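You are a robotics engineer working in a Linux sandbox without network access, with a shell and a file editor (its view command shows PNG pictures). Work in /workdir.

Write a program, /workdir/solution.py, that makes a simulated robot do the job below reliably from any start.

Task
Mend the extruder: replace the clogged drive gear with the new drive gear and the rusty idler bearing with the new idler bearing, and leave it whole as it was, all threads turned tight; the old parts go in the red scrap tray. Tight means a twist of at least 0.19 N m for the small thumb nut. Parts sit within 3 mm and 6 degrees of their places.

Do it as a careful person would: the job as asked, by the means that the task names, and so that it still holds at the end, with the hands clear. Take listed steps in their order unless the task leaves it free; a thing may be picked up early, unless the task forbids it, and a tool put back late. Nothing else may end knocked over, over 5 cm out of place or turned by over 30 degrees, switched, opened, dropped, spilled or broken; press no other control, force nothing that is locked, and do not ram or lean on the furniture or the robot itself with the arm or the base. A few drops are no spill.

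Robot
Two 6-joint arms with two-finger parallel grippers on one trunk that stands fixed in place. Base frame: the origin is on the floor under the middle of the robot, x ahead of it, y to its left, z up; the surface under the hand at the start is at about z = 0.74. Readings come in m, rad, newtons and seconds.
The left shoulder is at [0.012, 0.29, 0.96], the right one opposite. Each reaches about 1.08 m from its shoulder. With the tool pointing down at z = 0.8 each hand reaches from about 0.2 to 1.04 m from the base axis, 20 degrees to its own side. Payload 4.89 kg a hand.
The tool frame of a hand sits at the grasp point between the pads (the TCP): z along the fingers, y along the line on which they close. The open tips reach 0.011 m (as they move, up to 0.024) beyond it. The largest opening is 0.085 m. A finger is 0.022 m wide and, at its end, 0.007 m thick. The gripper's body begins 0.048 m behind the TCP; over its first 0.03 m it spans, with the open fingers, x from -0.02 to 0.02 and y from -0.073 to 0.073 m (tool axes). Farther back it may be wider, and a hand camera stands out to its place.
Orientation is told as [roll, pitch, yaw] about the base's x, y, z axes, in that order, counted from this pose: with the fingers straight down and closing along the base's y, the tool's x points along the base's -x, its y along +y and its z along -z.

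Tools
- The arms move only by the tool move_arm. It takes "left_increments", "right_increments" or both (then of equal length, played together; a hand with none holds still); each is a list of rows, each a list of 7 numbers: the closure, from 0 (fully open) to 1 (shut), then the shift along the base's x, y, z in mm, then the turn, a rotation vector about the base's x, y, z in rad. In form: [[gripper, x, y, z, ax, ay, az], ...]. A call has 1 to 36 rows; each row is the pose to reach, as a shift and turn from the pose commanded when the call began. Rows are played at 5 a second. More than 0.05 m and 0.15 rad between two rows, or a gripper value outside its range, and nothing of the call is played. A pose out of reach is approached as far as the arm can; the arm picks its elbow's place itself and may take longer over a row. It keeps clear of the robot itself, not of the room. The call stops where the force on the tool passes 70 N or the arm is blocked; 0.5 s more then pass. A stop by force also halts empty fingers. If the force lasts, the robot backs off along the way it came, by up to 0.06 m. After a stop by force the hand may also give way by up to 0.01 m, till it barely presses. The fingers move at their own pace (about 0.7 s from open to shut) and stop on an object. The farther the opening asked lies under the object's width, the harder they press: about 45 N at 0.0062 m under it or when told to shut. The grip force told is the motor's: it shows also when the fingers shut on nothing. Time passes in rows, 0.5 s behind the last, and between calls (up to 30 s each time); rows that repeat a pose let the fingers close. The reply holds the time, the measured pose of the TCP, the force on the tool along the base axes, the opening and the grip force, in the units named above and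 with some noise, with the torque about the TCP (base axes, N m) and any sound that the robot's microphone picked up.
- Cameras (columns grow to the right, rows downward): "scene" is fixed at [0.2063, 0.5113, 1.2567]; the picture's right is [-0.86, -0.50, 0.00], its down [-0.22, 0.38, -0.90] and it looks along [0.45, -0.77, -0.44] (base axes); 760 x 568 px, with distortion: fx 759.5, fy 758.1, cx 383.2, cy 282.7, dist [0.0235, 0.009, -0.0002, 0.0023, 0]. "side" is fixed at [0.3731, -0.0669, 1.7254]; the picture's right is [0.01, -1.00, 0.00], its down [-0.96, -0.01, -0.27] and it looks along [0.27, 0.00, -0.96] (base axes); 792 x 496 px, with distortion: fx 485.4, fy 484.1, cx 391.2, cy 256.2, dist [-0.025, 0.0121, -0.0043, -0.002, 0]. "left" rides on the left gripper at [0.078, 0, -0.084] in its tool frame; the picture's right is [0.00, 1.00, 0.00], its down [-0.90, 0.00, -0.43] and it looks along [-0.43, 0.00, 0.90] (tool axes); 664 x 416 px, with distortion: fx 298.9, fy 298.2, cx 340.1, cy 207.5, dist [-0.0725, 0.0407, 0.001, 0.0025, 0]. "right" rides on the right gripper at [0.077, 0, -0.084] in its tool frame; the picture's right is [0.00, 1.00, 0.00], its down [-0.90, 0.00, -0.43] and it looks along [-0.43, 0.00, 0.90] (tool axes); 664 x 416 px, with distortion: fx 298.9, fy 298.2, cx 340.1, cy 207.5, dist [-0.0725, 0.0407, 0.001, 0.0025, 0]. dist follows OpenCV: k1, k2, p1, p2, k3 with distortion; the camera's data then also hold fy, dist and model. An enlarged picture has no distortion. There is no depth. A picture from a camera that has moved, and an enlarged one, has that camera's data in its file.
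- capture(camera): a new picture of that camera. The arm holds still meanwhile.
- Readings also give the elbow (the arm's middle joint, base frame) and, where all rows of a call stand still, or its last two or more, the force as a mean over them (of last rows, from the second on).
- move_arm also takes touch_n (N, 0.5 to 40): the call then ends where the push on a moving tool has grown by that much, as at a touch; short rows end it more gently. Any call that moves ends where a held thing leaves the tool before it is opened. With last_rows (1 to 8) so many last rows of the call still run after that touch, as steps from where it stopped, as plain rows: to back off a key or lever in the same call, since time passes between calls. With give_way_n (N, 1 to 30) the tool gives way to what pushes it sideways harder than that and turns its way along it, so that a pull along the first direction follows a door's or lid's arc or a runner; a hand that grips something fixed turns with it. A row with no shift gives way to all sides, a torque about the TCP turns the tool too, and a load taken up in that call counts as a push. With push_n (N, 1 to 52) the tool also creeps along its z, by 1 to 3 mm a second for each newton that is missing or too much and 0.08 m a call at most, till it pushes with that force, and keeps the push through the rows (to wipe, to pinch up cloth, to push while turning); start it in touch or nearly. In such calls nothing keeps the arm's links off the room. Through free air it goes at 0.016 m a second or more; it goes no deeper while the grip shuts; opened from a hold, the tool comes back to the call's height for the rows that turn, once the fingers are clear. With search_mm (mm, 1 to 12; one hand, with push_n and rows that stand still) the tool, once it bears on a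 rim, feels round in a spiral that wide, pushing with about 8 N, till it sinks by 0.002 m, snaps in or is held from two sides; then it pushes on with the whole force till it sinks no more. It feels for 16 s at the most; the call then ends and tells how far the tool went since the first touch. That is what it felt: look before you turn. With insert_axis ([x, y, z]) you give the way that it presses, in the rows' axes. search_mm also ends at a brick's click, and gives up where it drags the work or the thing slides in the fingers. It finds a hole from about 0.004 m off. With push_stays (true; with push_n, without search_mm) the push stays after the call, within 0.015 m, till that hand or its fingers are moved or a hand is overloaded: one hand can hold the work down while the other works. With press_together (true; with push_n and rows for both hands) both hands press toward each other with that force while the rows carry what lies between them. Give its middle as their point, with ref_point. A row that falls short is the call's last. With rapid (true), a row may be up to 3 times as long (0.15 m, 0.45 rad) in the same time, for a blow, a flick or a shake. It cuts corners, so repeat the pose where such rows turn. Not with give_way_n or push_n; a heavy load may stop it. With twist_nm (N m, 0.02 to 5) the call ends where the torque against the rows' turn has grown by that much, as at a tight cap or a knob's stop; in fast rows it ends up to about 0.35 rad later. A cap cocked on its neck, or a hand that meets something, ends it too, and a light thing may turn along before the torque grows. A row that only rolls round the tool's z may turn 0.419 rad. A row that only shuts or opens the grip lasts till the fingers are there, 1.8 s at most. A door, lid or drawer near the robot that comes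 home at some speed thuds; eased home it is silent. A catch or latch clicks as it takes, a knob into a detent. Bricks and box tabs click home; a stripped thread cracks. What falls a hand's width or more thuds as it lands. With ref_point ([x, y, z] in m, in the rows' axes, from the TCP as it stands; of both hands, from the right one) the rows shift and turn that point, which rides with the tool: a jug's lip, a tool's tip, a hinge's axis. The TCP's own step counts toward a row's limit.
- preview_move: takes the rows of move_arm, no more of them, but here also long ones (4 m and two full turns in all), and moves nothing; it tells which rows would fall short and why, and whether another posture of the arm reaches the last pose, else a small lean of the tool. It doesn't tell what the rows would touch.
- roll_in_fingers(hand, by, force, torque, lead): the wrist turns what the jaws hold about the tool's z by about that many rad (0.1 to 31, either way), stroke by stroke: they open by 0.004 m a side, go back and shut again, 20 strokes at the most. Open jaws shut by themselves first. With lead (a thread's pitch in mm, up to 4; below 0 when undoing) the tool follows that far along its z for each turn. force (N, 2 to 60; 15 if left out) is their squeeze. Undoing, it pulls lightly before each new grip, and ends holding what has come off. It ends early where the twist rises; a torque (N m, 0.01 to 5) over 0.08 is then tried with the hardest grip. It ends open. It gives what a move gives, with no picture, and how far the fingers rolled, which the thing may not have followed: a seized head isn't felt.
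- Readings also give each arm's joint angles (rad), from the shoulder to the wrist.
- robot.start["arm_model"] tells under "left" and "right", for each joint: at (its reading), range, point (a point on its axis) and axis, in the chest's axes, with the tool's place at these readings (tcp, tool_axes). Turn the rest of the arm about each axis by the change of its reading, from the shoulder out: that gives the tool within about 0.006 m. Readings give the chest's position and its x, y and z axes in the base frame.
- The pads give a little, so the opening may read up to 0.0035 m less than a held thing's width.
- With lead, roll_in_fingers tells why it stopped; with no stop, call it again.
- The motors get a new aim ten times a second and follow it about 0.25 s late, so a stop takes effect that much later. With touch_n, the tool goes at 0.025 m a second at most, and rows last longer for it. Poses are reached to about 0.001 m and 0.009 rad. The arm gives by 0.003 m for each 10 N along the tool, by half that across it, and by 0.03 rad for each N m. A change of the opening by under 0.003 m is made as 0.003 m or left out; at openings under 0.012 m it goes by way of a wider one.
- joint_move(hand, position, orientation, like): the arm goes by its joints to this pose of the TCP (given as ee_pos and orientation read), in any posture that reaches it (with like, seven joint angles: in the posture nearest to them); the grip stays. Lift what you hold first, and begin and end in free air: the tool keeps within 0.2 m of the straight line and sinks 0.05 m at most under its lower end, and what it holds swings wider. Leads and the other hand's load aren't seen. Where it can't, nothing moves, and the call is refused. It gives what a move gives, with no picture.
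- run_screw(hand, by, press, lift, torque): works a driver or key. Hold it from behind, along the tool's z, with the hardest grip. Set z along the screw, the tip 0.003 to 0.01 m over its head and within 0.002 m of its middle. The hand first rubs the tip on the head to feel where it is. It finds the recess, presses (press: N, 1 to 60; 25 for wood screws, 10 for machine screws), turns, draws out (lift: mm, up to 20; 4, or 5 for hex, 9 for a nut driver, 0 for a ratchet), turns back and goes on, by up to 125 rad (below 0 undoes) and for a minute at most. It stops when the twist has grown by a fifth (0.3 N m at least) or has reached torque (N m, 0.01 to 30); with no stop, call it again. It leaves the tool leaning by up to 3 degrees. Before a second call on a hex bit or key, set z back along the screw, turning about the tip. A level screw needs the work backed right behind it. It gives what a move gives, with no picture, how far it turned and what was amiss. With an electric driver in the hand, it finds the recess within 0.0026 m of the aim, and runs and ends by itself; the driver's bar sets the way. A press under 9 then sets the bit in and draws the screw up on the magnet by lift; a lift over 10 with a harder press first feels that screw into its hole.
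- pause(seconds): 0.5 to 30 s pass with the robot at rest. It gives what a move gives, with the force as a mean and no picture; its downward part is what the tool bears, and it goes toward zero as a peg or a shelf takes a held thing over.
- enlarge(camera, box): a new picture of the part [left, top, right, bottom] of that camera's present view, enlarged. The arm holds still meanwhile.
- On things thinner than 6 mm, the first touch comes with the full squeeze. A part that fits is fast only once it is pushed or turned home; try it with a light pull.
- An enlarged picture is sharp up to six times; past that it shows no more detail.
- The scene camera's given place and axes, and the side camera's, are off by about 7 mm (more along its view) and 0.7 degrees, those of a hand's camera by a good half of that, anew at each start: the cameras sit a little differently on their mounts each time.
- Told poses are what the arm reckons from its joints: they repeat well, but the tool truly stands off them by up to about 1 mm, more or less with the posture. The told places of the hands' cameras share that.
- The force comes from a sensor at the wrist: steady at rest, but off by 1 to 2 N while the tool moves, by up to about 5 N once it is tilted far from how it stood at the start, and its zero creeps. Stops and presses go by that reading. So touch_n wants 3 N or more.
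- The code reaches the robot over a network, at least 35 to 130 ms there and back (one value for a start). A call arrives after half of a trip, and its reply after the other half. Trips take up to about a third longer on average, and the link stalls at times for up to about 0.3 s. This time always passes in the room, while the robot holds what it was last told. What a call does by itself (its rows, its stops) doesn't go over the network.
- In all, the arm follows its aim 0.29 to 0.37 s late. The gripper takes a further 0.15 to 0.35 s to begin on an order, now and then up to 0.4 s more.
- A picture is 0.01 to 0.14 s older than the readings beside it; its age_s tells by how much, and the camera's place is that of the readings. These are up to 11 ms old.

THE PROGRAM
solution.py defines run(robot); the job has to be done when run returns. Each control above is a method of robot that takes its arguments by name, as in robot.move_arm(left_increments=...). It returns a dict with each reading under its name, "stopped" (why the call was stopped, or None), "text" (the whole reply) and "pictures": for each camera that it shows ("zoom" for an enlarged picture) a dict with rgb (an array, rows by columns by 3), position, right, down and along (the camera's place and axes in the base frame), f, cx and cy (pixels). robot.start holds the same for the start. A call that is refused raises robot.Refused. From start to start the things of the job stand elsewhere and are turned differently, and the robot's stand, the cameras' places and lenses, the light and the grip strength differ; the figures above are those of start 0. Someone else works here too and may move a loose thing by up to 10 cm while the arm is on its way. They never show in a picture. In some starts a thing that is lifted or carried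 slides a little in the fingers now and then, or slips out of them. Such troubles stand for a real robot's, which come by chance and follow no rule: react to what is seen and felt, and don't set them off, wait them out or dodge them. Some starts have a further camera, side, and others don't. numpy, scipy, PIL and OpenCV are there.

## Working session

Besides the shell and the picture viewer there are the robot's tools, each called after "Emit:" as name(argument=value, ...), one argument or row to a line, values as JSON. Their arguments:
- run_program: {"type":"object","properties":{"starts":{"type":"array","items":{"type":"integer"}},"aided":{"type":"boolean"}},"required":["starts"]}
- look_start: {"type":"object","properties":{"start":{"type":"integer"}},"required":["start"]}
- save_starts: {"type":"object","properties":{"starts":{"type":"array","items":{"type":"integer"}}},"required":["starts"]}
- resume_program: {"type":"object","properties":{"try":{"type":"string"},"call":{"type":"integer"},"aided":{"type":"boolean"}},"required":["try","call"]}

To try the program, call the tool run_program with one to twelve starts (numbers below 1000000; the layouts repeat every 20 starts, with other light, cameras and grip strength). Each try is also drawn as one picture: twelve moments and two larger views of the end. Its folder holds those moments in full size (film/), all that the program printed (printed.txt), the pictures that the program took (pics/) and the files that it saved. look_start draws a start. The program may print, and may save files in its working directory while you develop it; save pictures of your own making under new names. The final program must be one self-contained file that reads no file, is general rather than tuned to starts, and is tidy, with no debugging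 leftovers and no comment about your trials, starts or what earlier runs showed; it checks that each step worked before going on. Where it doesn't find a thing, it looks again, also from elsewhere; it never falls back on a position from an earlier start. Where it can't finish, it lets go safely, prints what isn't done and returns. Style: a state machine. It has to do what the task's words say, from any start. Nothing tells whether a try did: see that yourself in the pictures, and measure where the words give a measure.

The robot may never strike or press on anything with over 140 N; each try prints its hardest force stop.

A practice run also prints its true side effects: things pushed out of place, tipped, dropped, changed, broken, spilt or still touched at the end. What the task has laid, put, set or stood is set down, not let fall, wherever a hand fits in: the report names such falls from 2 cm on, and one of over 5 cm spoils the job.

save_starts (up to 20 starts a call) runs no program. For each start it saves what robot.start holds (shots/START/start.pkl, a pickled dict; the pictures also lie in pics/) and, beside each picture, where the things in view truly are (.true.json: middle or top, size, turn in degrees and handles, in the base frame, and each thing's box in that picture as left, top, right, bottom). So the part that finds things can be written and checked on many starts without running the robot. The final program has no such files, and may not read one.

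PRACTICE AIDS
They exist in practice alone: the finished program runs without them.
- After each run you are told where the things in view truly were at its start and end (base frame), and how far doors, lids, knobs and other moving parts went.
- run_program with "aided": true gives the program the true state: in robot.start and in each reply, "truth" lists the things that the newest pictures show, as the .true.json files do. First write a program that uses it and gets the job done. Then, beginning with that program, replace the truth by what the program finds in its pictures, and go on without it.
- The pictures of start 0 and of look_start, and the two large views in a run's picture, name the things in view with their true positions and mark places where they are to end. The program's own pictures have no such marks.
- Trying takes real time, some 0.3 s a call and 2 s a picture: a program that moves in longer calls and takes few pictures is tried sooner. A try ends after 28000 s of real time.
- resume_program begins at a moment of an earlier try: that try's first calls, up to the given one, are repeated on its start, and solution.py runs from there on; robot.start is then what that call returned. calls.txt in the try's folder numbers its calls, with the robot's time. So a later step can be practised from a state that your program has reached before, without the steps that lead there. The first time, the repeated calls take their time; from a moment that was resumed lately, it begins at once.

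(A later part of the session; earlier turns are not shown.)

Emit:
run_program(
  starts=[500,501,502,503,504,505,506,507,508,509,510,511],
)

```text
start 500: the program ran to its end; ended at 912 s after 419 calls; force stops 0; side effects: none; picture: runs/043_start500/film.png
truly, at the start (base frame, m): extruder body middle [0.549, -0.067, 0.787], turned -152.0 degrees; new drive gear middle [0.665, -0.197, 0.747], turned -149.0 degrees; new idler bearing middle [0.72, 0.107, 0.749], turned 66.0 degrees; extruder cover middle [0.549, -0.067, 0.807], turned -152.0 degrees; small thumb nut middle [0.582, -0.049, 0.826], turned -152.0 degrees; small thumb nut middle [0.516, -0.084, 0.826], turned -152.0 degrees; clogged drive gear middle [0.559, -0.062, 0.801], turned -152.0 degrees; rusty idler bearing middle [0.539, -0.072, 0.801], turned -152.0 degrees; red scrap tray top [0.69, -0.353, 0.744], turned -73.0 degrees; extruder spares tray middle [0.668, 0.143, 0.744], turned -91.0 degrees; scrap tray middle [0.69, -0.353, 0.752], turned -73.0 degrees
truly, at the end (base frame, m): extruder body middle [0.548, -0.071, 0.787], turned -150.0 degrees; new drive gear middle [0.558, -0.065, 0.801], turned -119.0 degrees; new idler bearing middle [0.539, -0.076, 0.801], turned 95.0 degrees; extruder cover middle [0.548, -0.071, 0.807], turned -150.0 degrees; small thumb nut middle [0.58, -0.053, 0.826], turned 155.0 degrees; small thumb nut middle [0.516, -0.089, 0.826], turned 62.0 degrees; clogged drive gear middle [0.696, -0.373, 0.751], turned 180.0 degrees; rusty idler bearing middle [0.684, -0.332, 0.749], turned 180.0 degrees; red scrap tray top [0.69, -0.353, 0.744], turned -73.0 degrees; scrap tray middle [0.69, -0.353, 0.752], turned -73.0 degrees
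done: look over the table
done: find the leaflet, whose drawings look like the parts
done: find the extruder
done: calibrate the left camera
done: calibrate the right camera
done: find the trays and the new parts
done: take the first thumb nut off
done: take the second thumb nut off
done: take the cover off
done: tell the gear's end from the bearing's
done: scrap the clogged gear
done: scrap the rusty bearing
done: fit the new gear
done: fit the new bearing
done: fit the cover
done: tighten the first thumb nut
done: tighten the second thumb nut
done: check that the first thumb nut is still tight
done: check that the old parts are in the scrap tray

start 501: the program ran to its end; ended at 901 s after 412 calls; force stops 0; side effects: none; picture: runs/043_start501/film.png
truly, at the start (base frame, m): extruder body middle [0.543, -0.109, 0.787], turned -40.0 degrees; new drive gear middle [0.597, 0.295, 0.751], turned 151.0 degrees; new idler bearing middle [0.568, 0.045, 0.745], turned -31.0 degrees; extruder cover middle [0.543, -0.109, 0.807], turned -40.0 degrees; small thumb nut middle [0.515, -0.085, 0.826], turned -40.0 degrees; small thumb nut middle [0.572, -0.132, 0.826], turned -40.0 degrees; clogged drive gear middle [0.535, -0.102, 0.801], turned -40.0 degrees; rusty idler bearing middle [0.552, -0.116, 0.801], turned -40.0 degrees; red scrap tray top [0.643, -0.321, 0.744], turned -93.0 degrees; leaflet middle [0.837, -0.024, 0.873], turned -93.0 degrees; scrap tray middle [0.643, -0.321, 0.752], turned -93.0 degrees; extruder spares tray middle [0.612, 0.215, 0.744], turned -102.0 degrees
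truly, at the end (base frame, m): extruder body middle [0.548, -0.11, 0.787], turned -40.0 degrees; new drive gear middle [0.539, -0.103, 0.801], turned 111.0 degrees; new idler bearing middle [0.557, -0.117, 0.801], turned -70.0 degrees; extruder cover middle [0.548, -0.109, 0.807], turned -40.0 degrees; small thumb nut middle [0.52, -0.086, 0.826], turned 177.0 degrees; small thumb nut middle [0.576, -0.133, 0.826], turned 164.0 degrees; clogged drive gear middle [0.64, -0.343, 0.751], turned 0.0 degrees; rusty idler bearing middle [0.644, -0.299, 0.749], turned 1.0 degrees; red scrap tray top [0.643, -0.321, 0.744], turned -93.0 degrees; scrap tray middle [0.643, -0.321, 0.752], turned -93.0 degrees; extruder spares tray middle [0.612, 0.215, 0.744], turned -102.0 degrees
done: look over the table
done: find the leaflet, whose drawings look like the parts
done: find the extruder
done: calibrate the left camera
done: calibrate the right camera
done: find the trays and the new parts
done: take the first thumb nut off
done: take the second thumb nut off
done: take the cover off
done: tell the gear's end from the bearing's
done: scrap the clogged gear
done: scrap the rusty bearing
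done: fit the new gear
done: fit the new bearing
done: fit the cover
done: tighten the first thumb nut
done: tighten the second thumb nut
done: check that the first thumb nut is still tight
done: check that the old parts are in the scrap tray

start 502: the program ran to its end; ended at 861 s after 403 calls; force stops 0; side effects: none; picture: runs/043_start502/film.png
truly, at the start (base frame, m): extruder body middle [0.565, -0.022, 0.787], turned -60.0 degrees; new drive gear middle [0.723, 0.224, 0.751], turned 110.0 degrees; new idler bearing middle [0.659, 0.097, 0.745], turned 140.0 degrees; extruder cover middle [0.565, -0.022, 0.807], turned -60.0 degrees; small thumb nut middle [0.547, 0.01, 0.826], turned -60.0 degrees; small thumb nut middle [0.584, -0.054, 0.826], turned -60.0 degrees; clogged drive gear middle [0.56, -0.012, 0.801], turned -60.0 degrees; rusty idler bearing middle [0.571, -0.031, 0.801], turned -60.0 degrees; red scrap tray top [0.668, -0.257, 0.744], turned -82.0 degrees; scrap tray middle [0.668, -0.257, 0.752], turned -82.0 degrees; extruder spares tray middle [0.677, 0.264, 0.744], turned -90.0 degrees
truly, at the end (base frame, m): extruder body middle [0.563, -0.025, 0.787], turned -59.0 degrees; new drive gear middle [0.557, -0.016, 0.801], turned 52.0 degrees; new idler bearing middle [0.569, -0.035, 0.801], turned 81.0 degrees; extruder cover middle [0.563, -0.025, 0.807], turned -58.0 degrees; small thumb nut middle [0.543, 0.006, 0.826], turned -114.0 degrees; small thumb nut middle [0.582, -0.057, 0.826], turned -161.0 degrees; clogged drive gear middle [0.671, -0.279, 0.751], turned 0.0 degrees; rusty idler bearing middle [0.666, -0.236, 0.749], turned 0.0 degrees; red scrap tray top [0.668, -0.257, 0.744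], turned -82.0 degrees; scrap tray middle [0.668, -0.257, 0.752], turned -82.0 degrees; extruder spares tray middle [0.677, 0.264, 0.744], turned -90.0 degrees
done: look over the table
done: find the leaflet, whose drawings look like the parts
done: find the extruder
done: calibrate the left camera
done: calibrate the right camera
done: find the trays and the new parts
done: take the first thumb nut off
done: take the second thumb nut off
done: take the cover off
done: tell the gear's end from the bearing's
done: scrap the clogged gear
done: scrap the rusty bearing
done: fit the new gear
done: fit the new bearing
done: fit the cover
done: tighten the first thumb nut
done: tighten the second thumb nut
done: check that the first thumb nut is still tight
done: check that the old parts are in the scrap tray

start 503: the program ran to its end; ended at 975 s after 430 calls; force stops 0; side effects: none; picture: runs/043_start503/film.png
truly, at the start (base frame, m): extruder body middle [0.581, 0.014, 0.787], turned -98.0 degrees; new drive gear middle [0.695, 0.042, 0.747], turned -169.0 degrees; new idler bearing middle [0.622, 0.291, 0.749], turned 53.0 degrees; extruder cover middle [0.581, 0.014, 0.807], turned -98.0 degrees; small thumb nut middle [0.587, 0.051, 0.826], turned -98.0 degrees; small thumb nut middle [0.576, -0.022, 0.826], turned -98.0 degrees; clogged drive gear middle [0.583, 0.025, 0.801], turned -98.0 degrees; rusty idler bearing middle [0.58, 0.003, 0.801], turned -98.0 degrees; red scrap tray top [0.655, -0.28, 0.744], turned -88.0 degrees; extruder spares tray middle [0.644, 0.225, 0.744], turned -96.0 degrees; scrap tray middle [0.655, -0.28, 0.752], turned -88.0 degrees; leaflet middle [0.887, 0.019, 0.873], turned -93.0 degrees
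truly, at the end (base frame, m): extruder body middle [0.581, 0.012, 0.787], turned -99.0 degrees; new drive gear middle [0.583, 0.023, 0.801], turned -105.0 degrees; new idler bearing middle [0.579, 0.001, 0.801], turned 60.0 degrees; extruder cover middle [0.58, 0.012, 0.807], turned -99.0 degrees; small thumb nut middle [0.586, 0.049, 0.826], turned -106.0 degrees; small thumb nut middle [0.575, -0.024, 0.826], turned 121.0 degrees; clogged drive gear middle [0.656, -0.302, 0.751], turned 0.0 degrees; rusty idler bearing middle [0.654, -0.258, 0.749], turned 180.0 degrees; red scrap tray top [0.655, -0.28, 0.744], turned -88.0 degrees; scrap tray middle [0.655, -0.28, 0.752], turned -88.0 degrees; extruder spares tray middle [0.644, 0.225, 0.744], turned -96.0 degrees
done: look over the table
done: find the leaflet, whose drawings look like the parts
done: find the extruder
done: calibrate the left camera
done: calibrate the right camera
done: find the trays and the new parts
done: take the first thumb nut off
done: take the second thumb nut off
done: take the cover off
done: tell the gear's end from the bearing's
done: scrap the clogged gear
done: scrap the rusty bearing
done: fit the new gear
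done: fit the new bearing
done: fit the cover
done: tighten the first thumb nut
done: tighten the second thumb nut
done: check that the first thumb nut is still tight
done: check that the old parts are in the scrap tray

start 504: the program ran to its end; ended at 895 s after 418 calls; force stops 0; side effects: none; picture: runs/043_start504/film.png
truly, at the start (base frame, m): extruder body middle [0.484, -0.065, 0.787], turned -100.0 degrees; new drive gear middle [0.641, 0.071, 0.747], turned 13.0 degrees; new idler bearing middle [0.558, 0.048, 0.745], turned 156.0 degrees; extruder cover middle [0.484, -0.065, 0.807], turned -100.0 degrees; small thumb nut middle [0.49, -0.029, 0.826], turned -100.0 degrees; small thumb nut middle [0.477, -0.101, 0.826], turned -100.0 degrees; clogged drive gear middle [0.486, -0.054, 0.801], turned -100.0 degrees; rusty idler bearing middle [0.482, -0.076, 0.801], turned -100.0 degrees; red scrap tray top [0.619, -0.268, 0.744], turned -97.0 degrees; extruder spares tray middle [0.65, 0.227, 0.744], turned -77.0 degrees; scrap tray middle [0.619, -0.268, 0.752], turned -97.0 degrees; leaflet middle [0.869, -0.066, 0.873], turned -91.0 degrees
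truly, at the end (base frame, m): extruder body middle [0.482, -0.067, 0.787], turned -99.0 degrees; new drive gear middle [0.484, -0.056, 0.801], turned 92.0 degrees; new idler bearing middle [0.48, -0.078, 0.801], turned -121.0 degrees; extruder cover middle [0.481, -0.067, 0.807], turned -99.0 degrees; small thumb nut middle [0.488, -0.03, 0.826], turned -150.0 degrees; small thumb nut middle [0.476, -0.104, 0.826], turned 117.0 degrees; clogged drive gear middle [0.616, -0.29, 0.751], turned 1.0 degrees; rusty idler bearing middle [0.623, -0.246, 0.749], turned 180.0 degrees; red scrap tray top [0.619, -0.268, 0.744], turned -97.0 degrees; scrap tray middle [0.619, -0.268, 0.752], turned -97.0 degrees; extruder spares tray middle [0.65, 0.227, 0.744], turned -77.0 degrees
done: look over the table
done: find the leaflet, whose drawings look like the parts
done: find the extruder
done: calibrate the left camera
done: calibrate the right camera
done: find the trays and the new parts
done: take the first thumb nut off
done: take the second thumb nut off
done: take the cover off
done: tell the gear's end from the bearing's
done: scrap the clogged gear
done: scrap the rusty bearing
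done: fit the new gear
done: fit the new bearing
done: fit the cover
done: tighten the first thumb nut
done: tighten the second thumb nut
done: check that the first thumb nut is still tight
done: check that the old parts are in the scrap tray

start 505: the program ran to its end; ended at 856 s after 407 calls; force stops 0; side effects: none; picture: runs/043_start505/film.png
truly, at the start (base frame, m): extruder body middle [0.565, 0.036, 0.787], turned -107.0 degrees; new drive gear middle [0.672, 0.113, 0.747], turned 179.0 degrees; new idler bearing middle [0.66, 0.199, 0.749], turned 179.0 degrees; extruder cover middle [0.565, 0.036, 0.807], turned -107.0 degrees; small thumb nut middle [0.576, 0.071, 0.826], turned -107.0 degrees; small thumb nut middle [0.554, 0.0, 0.826], turned -107.0 degrees; clogged drive gear middle [0.568, 0.046, 0.801], turned -107.0 degrees; rusty idler bearing middle [0.562, 0.025, 0.801], turned -107.0 degrees; red scrap tray top [0.607, -0.213, 0.744], turned -83.0 degrees; extruder spares tray middle [0.641, 0.248, 0.744], turned -91.0 degrees; scrap tray middle [0.607, -0.213, 0.752], turned -83.0 degrees; leaflet middle [0.882, 0.022, 0.873], turned -94.0 degrees
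truly, at the end (base frame, m): extruder body middle [0.563, 0.034, 0.787], turned -107.0 degrees; new drive gear middle [0.566, 0.044, 0.801], turned -50.0 degrees; new idler bearing middle [0.56, 0.023, 0.801], turned -108.0 degrees; extruder cover middle [0.563, 0.034, 0.807], turned -107.0 degrees; small thumb nut middle [0.574, 0.069, 0.826], turned 111.0 degrees; small thumb nut middle [0.552, -0.001, 0.826], turned 108.0 degrees; clogged drive gear middle [0.61, -0.234, 0.751], turned 180.0 degrees; rusty idler bearing middle [0.605, -0.19, 0.749], turned 180.0 degrees; red scrap tray top [0.608, -0.213, 0.744], turned -83.0 degrees; extruder spares tray middle [0.641, 0.248, 0.744], turned -91.0 degrees; scrap tray middle [0.608, -0.213, 0.752], turned -83.0 degrees
done: look over the table
done: find the leaflet, whose drawings look like the parts
done: find the extruder
done: calibrate the left camera
done: calibrate the right camera
done: find the trays and the new parts
done: take the first thumb nut off
done: take the second thumb nut off
done: take the cover off
done: tell the gear's end from the bearing's
done: scrap the clogged gear
done: scrap the rusty bearing
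done: fit the new gear
done: fit the new bearing
done: fit the cover
done: tighten the first thumb nut
done: tighten the second thumb nut
done: check that the first thumb nut is still tight
done: check that the old parts are in the scrap tray

start 506: the program ran to its end; ended at 929 s after 397 calls; force stops 0; side effects: none; picture: runs/043_start506/film.png
truly, at the start (base frame, m): extruder body middle [0.474, 0.077, 0.787], turned -70.0 degrees; new drive gear middle [0.623, 0.112, 0.747], turned -5.0 degrees; new idler bearing middle [0.594, 0.393, 0.749], turned -38.0 degrees; extruder cover middle [0.474, 0.077, 0.807], turned -70.0 degrees; small thumb nut middle [0.461, 0.112, 0.826], turned -70.0 degrees; small thumb nut middle [0.487, 0.042, 0.826], turned -70.0 degrees; clogged drive gear middle [0.47, 0.087, 0.801], turned -70.0 degrees; rusty idler bearing middle [0.478, 0.067, 0.801], turned -70.0 degrees; red scrap tray top [0.569, -0.101, 0.744], turned -63.0 degrees; extruder spares tray middle [0.568, 0.344, 0.744], turned -89.0 degrees; scrap tray middle [0.569, -0.101, 0.752], turned -63.0 degrees; leaflet middle [0.793, 0.064, 0.873], turned -85.0 degrees
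truly, at the end (base frame, m): extruder body middle [0.476, 0.073, 0.787], turned -72.0 degrees; new drive gear middle [0.473, 0.084, 0.801], turned -81.0 degrees; new idler bearing middle [0.48, 0.063, 0.801], turned -110.0 degrees; extruder cover middle [0.477, 0.073, 0.807], turned -72.0 degrees; small thumb nut middle [0.465, 0.109, 0.826], turned -121.0 degrees; small thumb nut middle [0.488, 0.038, 0.826], turned 135.0 degrees; clogged drive gear middle [0.579, -0.12, 0.751], turned 0.0 degrees; rusty idler bearing middle [0.559, -0.081, 0.749], turned 0.0 degrees; red scrap tray top [0.569, -0.101, 0.744], turned -63.0 degrees; extruder spares tray middle [0.568, 0.344, 0.744], turned -89.0 degrees
done: look over the table
done: find the leaflet, whose drawings look like the parts
done: find the extruder
done: calibrate the left camera
done: calibrate the right camera
done: find the trays and the new parts
done: take the first thumb nut off
done: take the second thumb nut off
done: take the cover off
done: tell the gear's end from the bearing's
done: scrap the clogged gear
done: scrap the rusty bearing
done: fit the new gear
done: fit the new bearing
done: fit the cover
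done: tighten the first thumb nut
done: tighten the second thumb nut
done: check that the first thumb nut is still tight
done: check that the old parts are in the scrap tray

start 507: the program ran to its end; ended at 867 s after 397 calls; force stops 0; side effects: none; picture: runs/043_start507/film.png
truly, at the start (base frame, m): extruder body middle [0.628, -0.01, 0.787], turned -51.0 degrees; new drive gear middle [0.658, 0.136, 0.747], turned -49.0 degrees; new idler bearing middle [0.48, 0.215, 0.745], turned 1.0 degrees; extruder cover middle [0.628, -0.01, 0.807], turned -51.0 degrees; small thumb nut middle [0.604, 0.019, 0.826], turned -51.0 degrees; small thumb nut middle [0.651, -0.038, 0.826], turned -51.0 degrees; clogged drive gear middle [0.621, -0.001, 0.801], turned -51.0 degrees; rusty idler bearing middle [0.635, -0.018, 0.801], turned -51.0 degrees; red scrap tray top [0.677, -0.21, 0.744], turned -90.0 degrees; scrap tray middle [0.677, -0.21, 0.752], turned -90.0 degrees; extruder spares tray middle [0.658, 0.298, 0.744], turned -92.0 degrees; leaflet middle [0.881, 0.058, 0.873], turned -93.0 degrees
truly, at the end (base frame, m): extruder body middle [0.628, -0.008, 0.787], turned -51.0 degrees; new drive gear middle [0.621, 0.0, 0.801], turned -102.0 degrees; new idler bearing middle [0.635, -0.017, 0.801], turned -50.0 degrees; extruder cover middle [0.628, -0.008, 0.807], turned -51.0 degrees; small thumb nut middle [0.605, 0.021, 0.826], turned -106.0 degrees; small thumb nut middle [0.651, -0.037, 0.826], turned -150.0 degrees; clogged drive gear middle [0.681, -0.232, 0.751], turned -7.0 degrees; rusty idler bearing middle [0.678, -0.188, 0.749], turned -5.0 degrees; red scrap tray top [0.677, -0.21, 0.744], turned -90.0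 degrees; extruder spares tray middle [0.658, 0.298, 0.744], turned -92.0 degrees
done: look over the table
done: find the leaflet, whose drawings look like the parts
done: find the extruder
done: calibrate the left camera
done: calibrate the right camera
done: find the trays and the new parts
done: take the first thumb nut off
done: take the second thumb nut off
done: take the cover off
done: tell the gear's end from the bearing's
trouble at 'scrap the clogged gear': the clogged gear slipped out of the right hand
done: scrap the clogged gear
done: scrap the rusty bearing
done: fit the new gear
done: fit the new bearing
done: fit the cover
done: tighten the first thumb nut
done: tighten the second thumb nut
done: check that the first thumb nut is still tight
done: check that the old parts are in the scrap tray

start 508: the program ran to its end; ended at 914 s after 427 calls; force stops 0; side effects: none; picture: runs/043_start508/film.png
truly, at the start (base frame, m): extruder body middle [0.562, 0.012, 0.787], turned -120.0 degrees; new drive gear middle [0.723, 0.006, 0.747], turned 169.0 degrees; new idler bearing middle [0.622, -0.1, 0.745], turned -160.0 degrees; extruder cover middle [0.562, 0.012, 0.807], turned -120.0 degrees; small thumb nut middle [0.581, 0.044, 0.826], turned -120.0 degrees; small thumb nut middle [0.544, -0.02, 0.826], turned -120.0 degrees; clogged drive gear middle [0.568, 0.022, 0.801], turned -120.0 degrees; rusty idler bearing middle [0.557, 0.003, 0.801], turned -120.0 degrees; red scrap tray top [0.652, -0.274, 0.744], turned -89.0 degrees; scrap tray middle [0.652, -0.274, 0.752], turned -89.0 degrees; extruder spares tray middle [0.677, 0.266, 0.744], turned -109.0 degrees
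truly, at the end (base frame, m): extruder body middle [0.563, 0.013, 0.787], turned -120.0 degrees; new drive gear middle [0.568, 0.023, 0.801], turned -130.0 degrees; new idler bearing middle [0.558, 0.004, 0.801], turned -100.0 degrees; extruder cover middle [0.563, 0.013, 0.807], turned -120.0 degrees; small thumb nut middle [0.581, 0.045, 0.826], turned 95.0 degrees; small thumb nut middle [0.544, -0.019, 0.826], turned 98.0 degrees; clogged drive gear middle [0.653, -0.296, 0.751], turned -180.0 degrees; rusty idler bearing middle [0.653, -0.252, 0.749], turned -180.0 degrees; red scrap tray top [0.652, -0.274, 0.744], turned -89.0 degrees; scrap tray middle [0.652, -0.274, 0.752], turned -89.0 degrees; extruder spares tray middle [0.677, 0.266, 0.744], turned -109.0 degrees
done: look over the table
done: find the leaflet, whose drawings look like the parts
done: find the extruder
done: calibrate the left camera
done: calibrate the right camera
done: find the trays and the new parts
done: take the first thumb nut off
done: take the second thumb nut off
done: take the cover off
done: tell the gear's end from the bearing's
done: scrap the clogged gear
done: scrap the rusty bearing
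done: fit the new gear
done: fit the new bearing
done: fit the cover
done: tighten the first thumb nut
trouble at 'tighten the second thumb nut': the second thumb nut is not where it was
done: tighten the second thumb nut
done: check that the first thumb nut is still tight
done: check that the old parts are in the scrap tray

start 509: the program ran to its end; ended at 915 s after 421 calls; force stops 0; side effects: none; picture: runs/043_start509/film.png
truly, at the start (base frame, m): extruder body middle [0.634, 0.015, 0.787], turned -140.0 degrees; new drive gear middle [0.626, 0.23, 0.751], turned -22.0 degrees; new idler bearing middle [0.463, 0.048, 0.745], turned -83.0 degrees; extruder cover middle [0.634, 0.015, 0.807], turned -140.0 degrees; small thumb nut middle [0.662, 0.039, 0.826], turned -140.0 degrees; small thumb nut middle [0.606, -0.009, 0.826], turned -140.0 degrees; clogged drive gear middle [0.642, 0.022, 0.801], turned -140.0 degrees; rusty idler bearing middle [0.625, 0.008, 0.801], turned -140.0 degrees; red scrap tray top [0.66, -0.27, 0.744], turned -99.0 degrees; scrap tray middle [0.66, -0.27, 0.752], turned -99.0 degrees; extruder spares tray middle [0.688, 0.247, 0.744], turned -77.0 degrees
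truly, at the end (base frame, m): extruder body middle [0.635, 0.014, 0.787], turned -140.0 degrees; new drive gear middle [0.643, 0.021, 0.801], turned 5.0 degrees; new idler bearing middle [0.627, 0.007, 0.801], turned -43.0 degrees; extruder cover middle [0.634, 0.014, 0.807], turned -140.0 degrees; small thumb nut middle [0.663, 0.038, 0.826], turned 77.0 degrees; small thumb nut middle [0.606, -0.01, 0.826], turned 76.0 degrees; clogged drive gear middle [0.656, -0.292, 0.751], turned -180.0 degrees; rusty idler bearing middle [0.663, -0.249, 0.749], turned 180.0 degrees; red scrap tray top [0.66, -0.27, 0.744], turned -99.0 degrees; scrap tray middle [0.66, -0.27, 0.752], turned -99.0 degrees; extruder spares tray middle [0.688, 0.247, 0.744], turned -77.0 degrees
done: look over the table
done: find the leaflet, whose drawings look like the parts
done: find the extruder
done: calibrate the left camera
done: calibrate the right camera
done: find the trays and the new parts
done: take the first thumb nut off
done: take the second thumb nut off
done: take the cover off
done: tell the gear's end from the bearing's
done: scrap the clogged gear
done: scrap the rusty bearing
trouble at 'fit the new gear': the new gear slipped out of the left hand
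done: fit the new gear
done: fit the new bearing
done: fit the cover
done: tighten the first thumb nut
done: tighten the second thumb nut
done: check that the first thumb nut is still tight
done: check that the old parts are in the scrap tray

start 510: the program ran to its end; ended at 860 s after 401 calls; force stops 0; side effects: none; picture: runs/043_start510/film.png
truly, at the start (base frame, m): extruder body middle [0.602, -0.018, 0.787], turned -106.0 degrees; new drive gear middle [0.491, -0.139, 0.747], turned 64.0 degrees; new idler bearing middle [0.508, -0.024, 0.745], turned -97.0 degrees; extruder cover middle [0.602, -0.018, 0.807], turned -106.0 degrees; small thumb nut middle [0.612, 0.018, 0.826], turned -106.0 degrees; small thumb nut middle [0.591, -0.053, 0.826], turned -106.0 degrees; clogged drive gear middle [0.605, -0.007, 0.801], turned -106.0 degrees; rusty idler bearing middle [0.599, -0.028, 0.801], turned -106.0 degrees; red scrap tray top [0.58, -0.292, 0.744], turned -108.0 degrees; extruder spares tray middle [0.593, 0.207, 0.744], turned -99.0 degrees; scrap tray middle [0.58, -0.292, 0.752], turned -108.0 degrees; leaflet middle [0.824, -0.086, 0.873], turned -84.0 degrees
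truly, at the end (base frame, m): extruder body middle [0.601, -0.019, 0.787], turned -106.0 degrees; new drive gear middle [0.604, -0.008, 0.801], turned 133.0 degrees; new idler bearing middle [0.598, -0.029, 0.801], turned -23.0 degrees; extruder cover middle [0.601, -0.019, 0.807], turned -106.0 degrees; small thumb nut middle [0.611, 0.017, 0.826], turned 156.0 degrees; small thumb nut middle [0.591, -0.054, 0.826], turned 152.0 degrees; clogged drive gear middle [0.572, -0.312, 0.751], turned -180.0 degrees; rusty idler bearing middle [0.587, -0.271, 0.749], turned 174.0 degrees; red scrap tray top [0.58, -0.292, 0.744], turned -108.0 degrees; scrap tray middle [0.58, -0.292, 0.752], turned -108.0 degrees; extruder spares tray middle [0.593, 0.207, 0.744], turned -99.0 degrees
done: look over the table
done: find the leaflet, whose drawings look like the parts
done: find the extruder
done: calibrate the left camera
done: calibrate the right camera
done: find the trays and the new parts
done: take the first thumb nut off
done: take the second thumb nut off
done: take the cover off
done: tell the gear's end from the bearing's
done: scrap the clogged gear
done: scrap the rusty bearing
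done: fit the new gear
done: fit the new bearing
done: fit the cover
done: tighten the first thumb nut
done: tighten the second thumb nut
done: check that the first thumb nut is still tight
done: check that the old parts are in the scrap tray

start 511: the program ran to its end; ended at 839 s after 385 calls; force stops 0; side effects: none; picture: runs/043_start511/film.png
truly, at the start (base frame, m): extruder body middle [0.599, 0.08, 0.787], turned -98.0 degrees; new drive gear middle [0.73, -0.064, 0.747], turned -64.0 degrees; new idler bearing middle [0.489, 0.118, 0.745], turned -50.0 degrees; extruder cover middle [0.599, 0.08, 0.807], turned -98.0 degrees; small thumb nut middle [0.604, 0.117, 0.826], turned -98.0 degrees; small thumb nut middle [0.594, 0.044, 0.826], turned -98.0 degrees; clogged drive gear middle [0.601, 0.091, 0.801], turned -98.0 degrees; rusty idler bearing middle [0.598, 0.07, 0.801], turned -98.0 degrees; red scrap tray top [0.677, -0.222, 0.744], turned -89.0 degrees; scrap tray middle [0.677, -0.222, 0.752], turned -89.0 degrees; extruder spares tray middle [0.695, 0.321, 0.744], turned -103.0 degrees; leaflet middle [0.943, 0.035, 0.873], turned -93.0 degrees
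truly, at the end (base frame, m): extruder body middle [0.598, 0.08, 0.787], turned -98.0 degrees; new drive gear middle [0.599, 0.091, 0.801], turned 16.0 degrees; new idler bearing middle [0.596, 0.069, 0.801], turned 32.0 degrees; extruder cover middle [0.597, 0.08, 0.807], turned -98.0 degrees; small thumb nut middle [0.603, 0.117, 0.826], turned 121.0 degrees; small thumb nut middle [0.592, 0.043, 0.826], turned 164.0 degrees; clogged drive gear middle [0.678, -0.245, 0.751], turned 180.0 degrees; rusty idler bearing middle [0.678, -0.2, 0.749], turned 180.0 degrees; red scrap tray top [0.677, -0.222, 0.744], turned -89.0 degrees; extruder spares tray middle [0.695, 0.321, 0.744], turned -103.0 degrees; scrap tray middle [0.677, -0.222, 0.752], turned -89.0 degrees
done: look over the table
done: find the leaflet, whose drawings look like the parts
done: find the extruder
done: calibrate the left camera
done: calibrate the right camera
done: find the trays and the new parts
done: take the first thumb nut off
done: take the second thumb nut off
done: take the cover off
done: tell the gear's end from the bearing's
done: scrap the clogged gear
done: scrap the rusty bearing
done: fit the new gear
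done: fit the new bearing
done: fit the cover
done: tighten the first thumb nut
done: tighten the second thumb nut
done: check that the first thumb nut is still tight
done: check that the old parts are in the scrap tray
```

```bash
cd /workdir; md5sum solution.py runs/043_start50[09]/solution.py; ls runs/043_start509 runs/043_start509/film | tr '\n' ' '; echo; tail -n 22 runs/043_start509/calls.txt | head -6 | cut -c1-220; grep -il "crack" runs/04[23]*/*.txt | wc -l
python3 - <<'E'
import cv2,glob,numpy as np
ims=[]
for s in range(500,512):
    fs=sorted(glob.glob(f'/workdir/runs/043_start{s}/pics/*_zoom.png'))
    pair=[cv2.resize(cv2.imread(f),(250,157),interpolation=cv2.INTER_AREA) for f in (fs[-6],fs[-2])]
    im=np.hstack(pair); cv2.putText(im,str(s),(4,16),0,.55,(255,255,255),2); ims.append(im)
cv2.imwrite('/workdir/dev/a.png',np.vstack([np.hstack(ims[i:i+3]) for i in range(0,12,3)]))
E
```

```text
93b5058f58b0ffac34d38dae6ab0e024  solution.py
93b5058f58b0ffac34d38dae6ab0e024  runs/043_start500/solution.py
93b5058f58b0ffac34d38dae6ab0e024  runs/043_start509/solution.py
runs/043_start509: calls.txt film film.png pics printed.txt solution.py  runs/043_start509/film: 00_0s.png 01_35s.png 02_64s.png 03_107s.png 04_156s.png 05_223s.png 06_281s.png 07_397s.png 08_545s.png 09_716s.png 10_797s.png 11_915s.png 
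400 885.6 s move_arm
401 885.7 s enlarge
402 886.0 s enlarge
403 888.8 s move_arm
404 890.1 s move_arm
405 892.7 s move_arm
0
```

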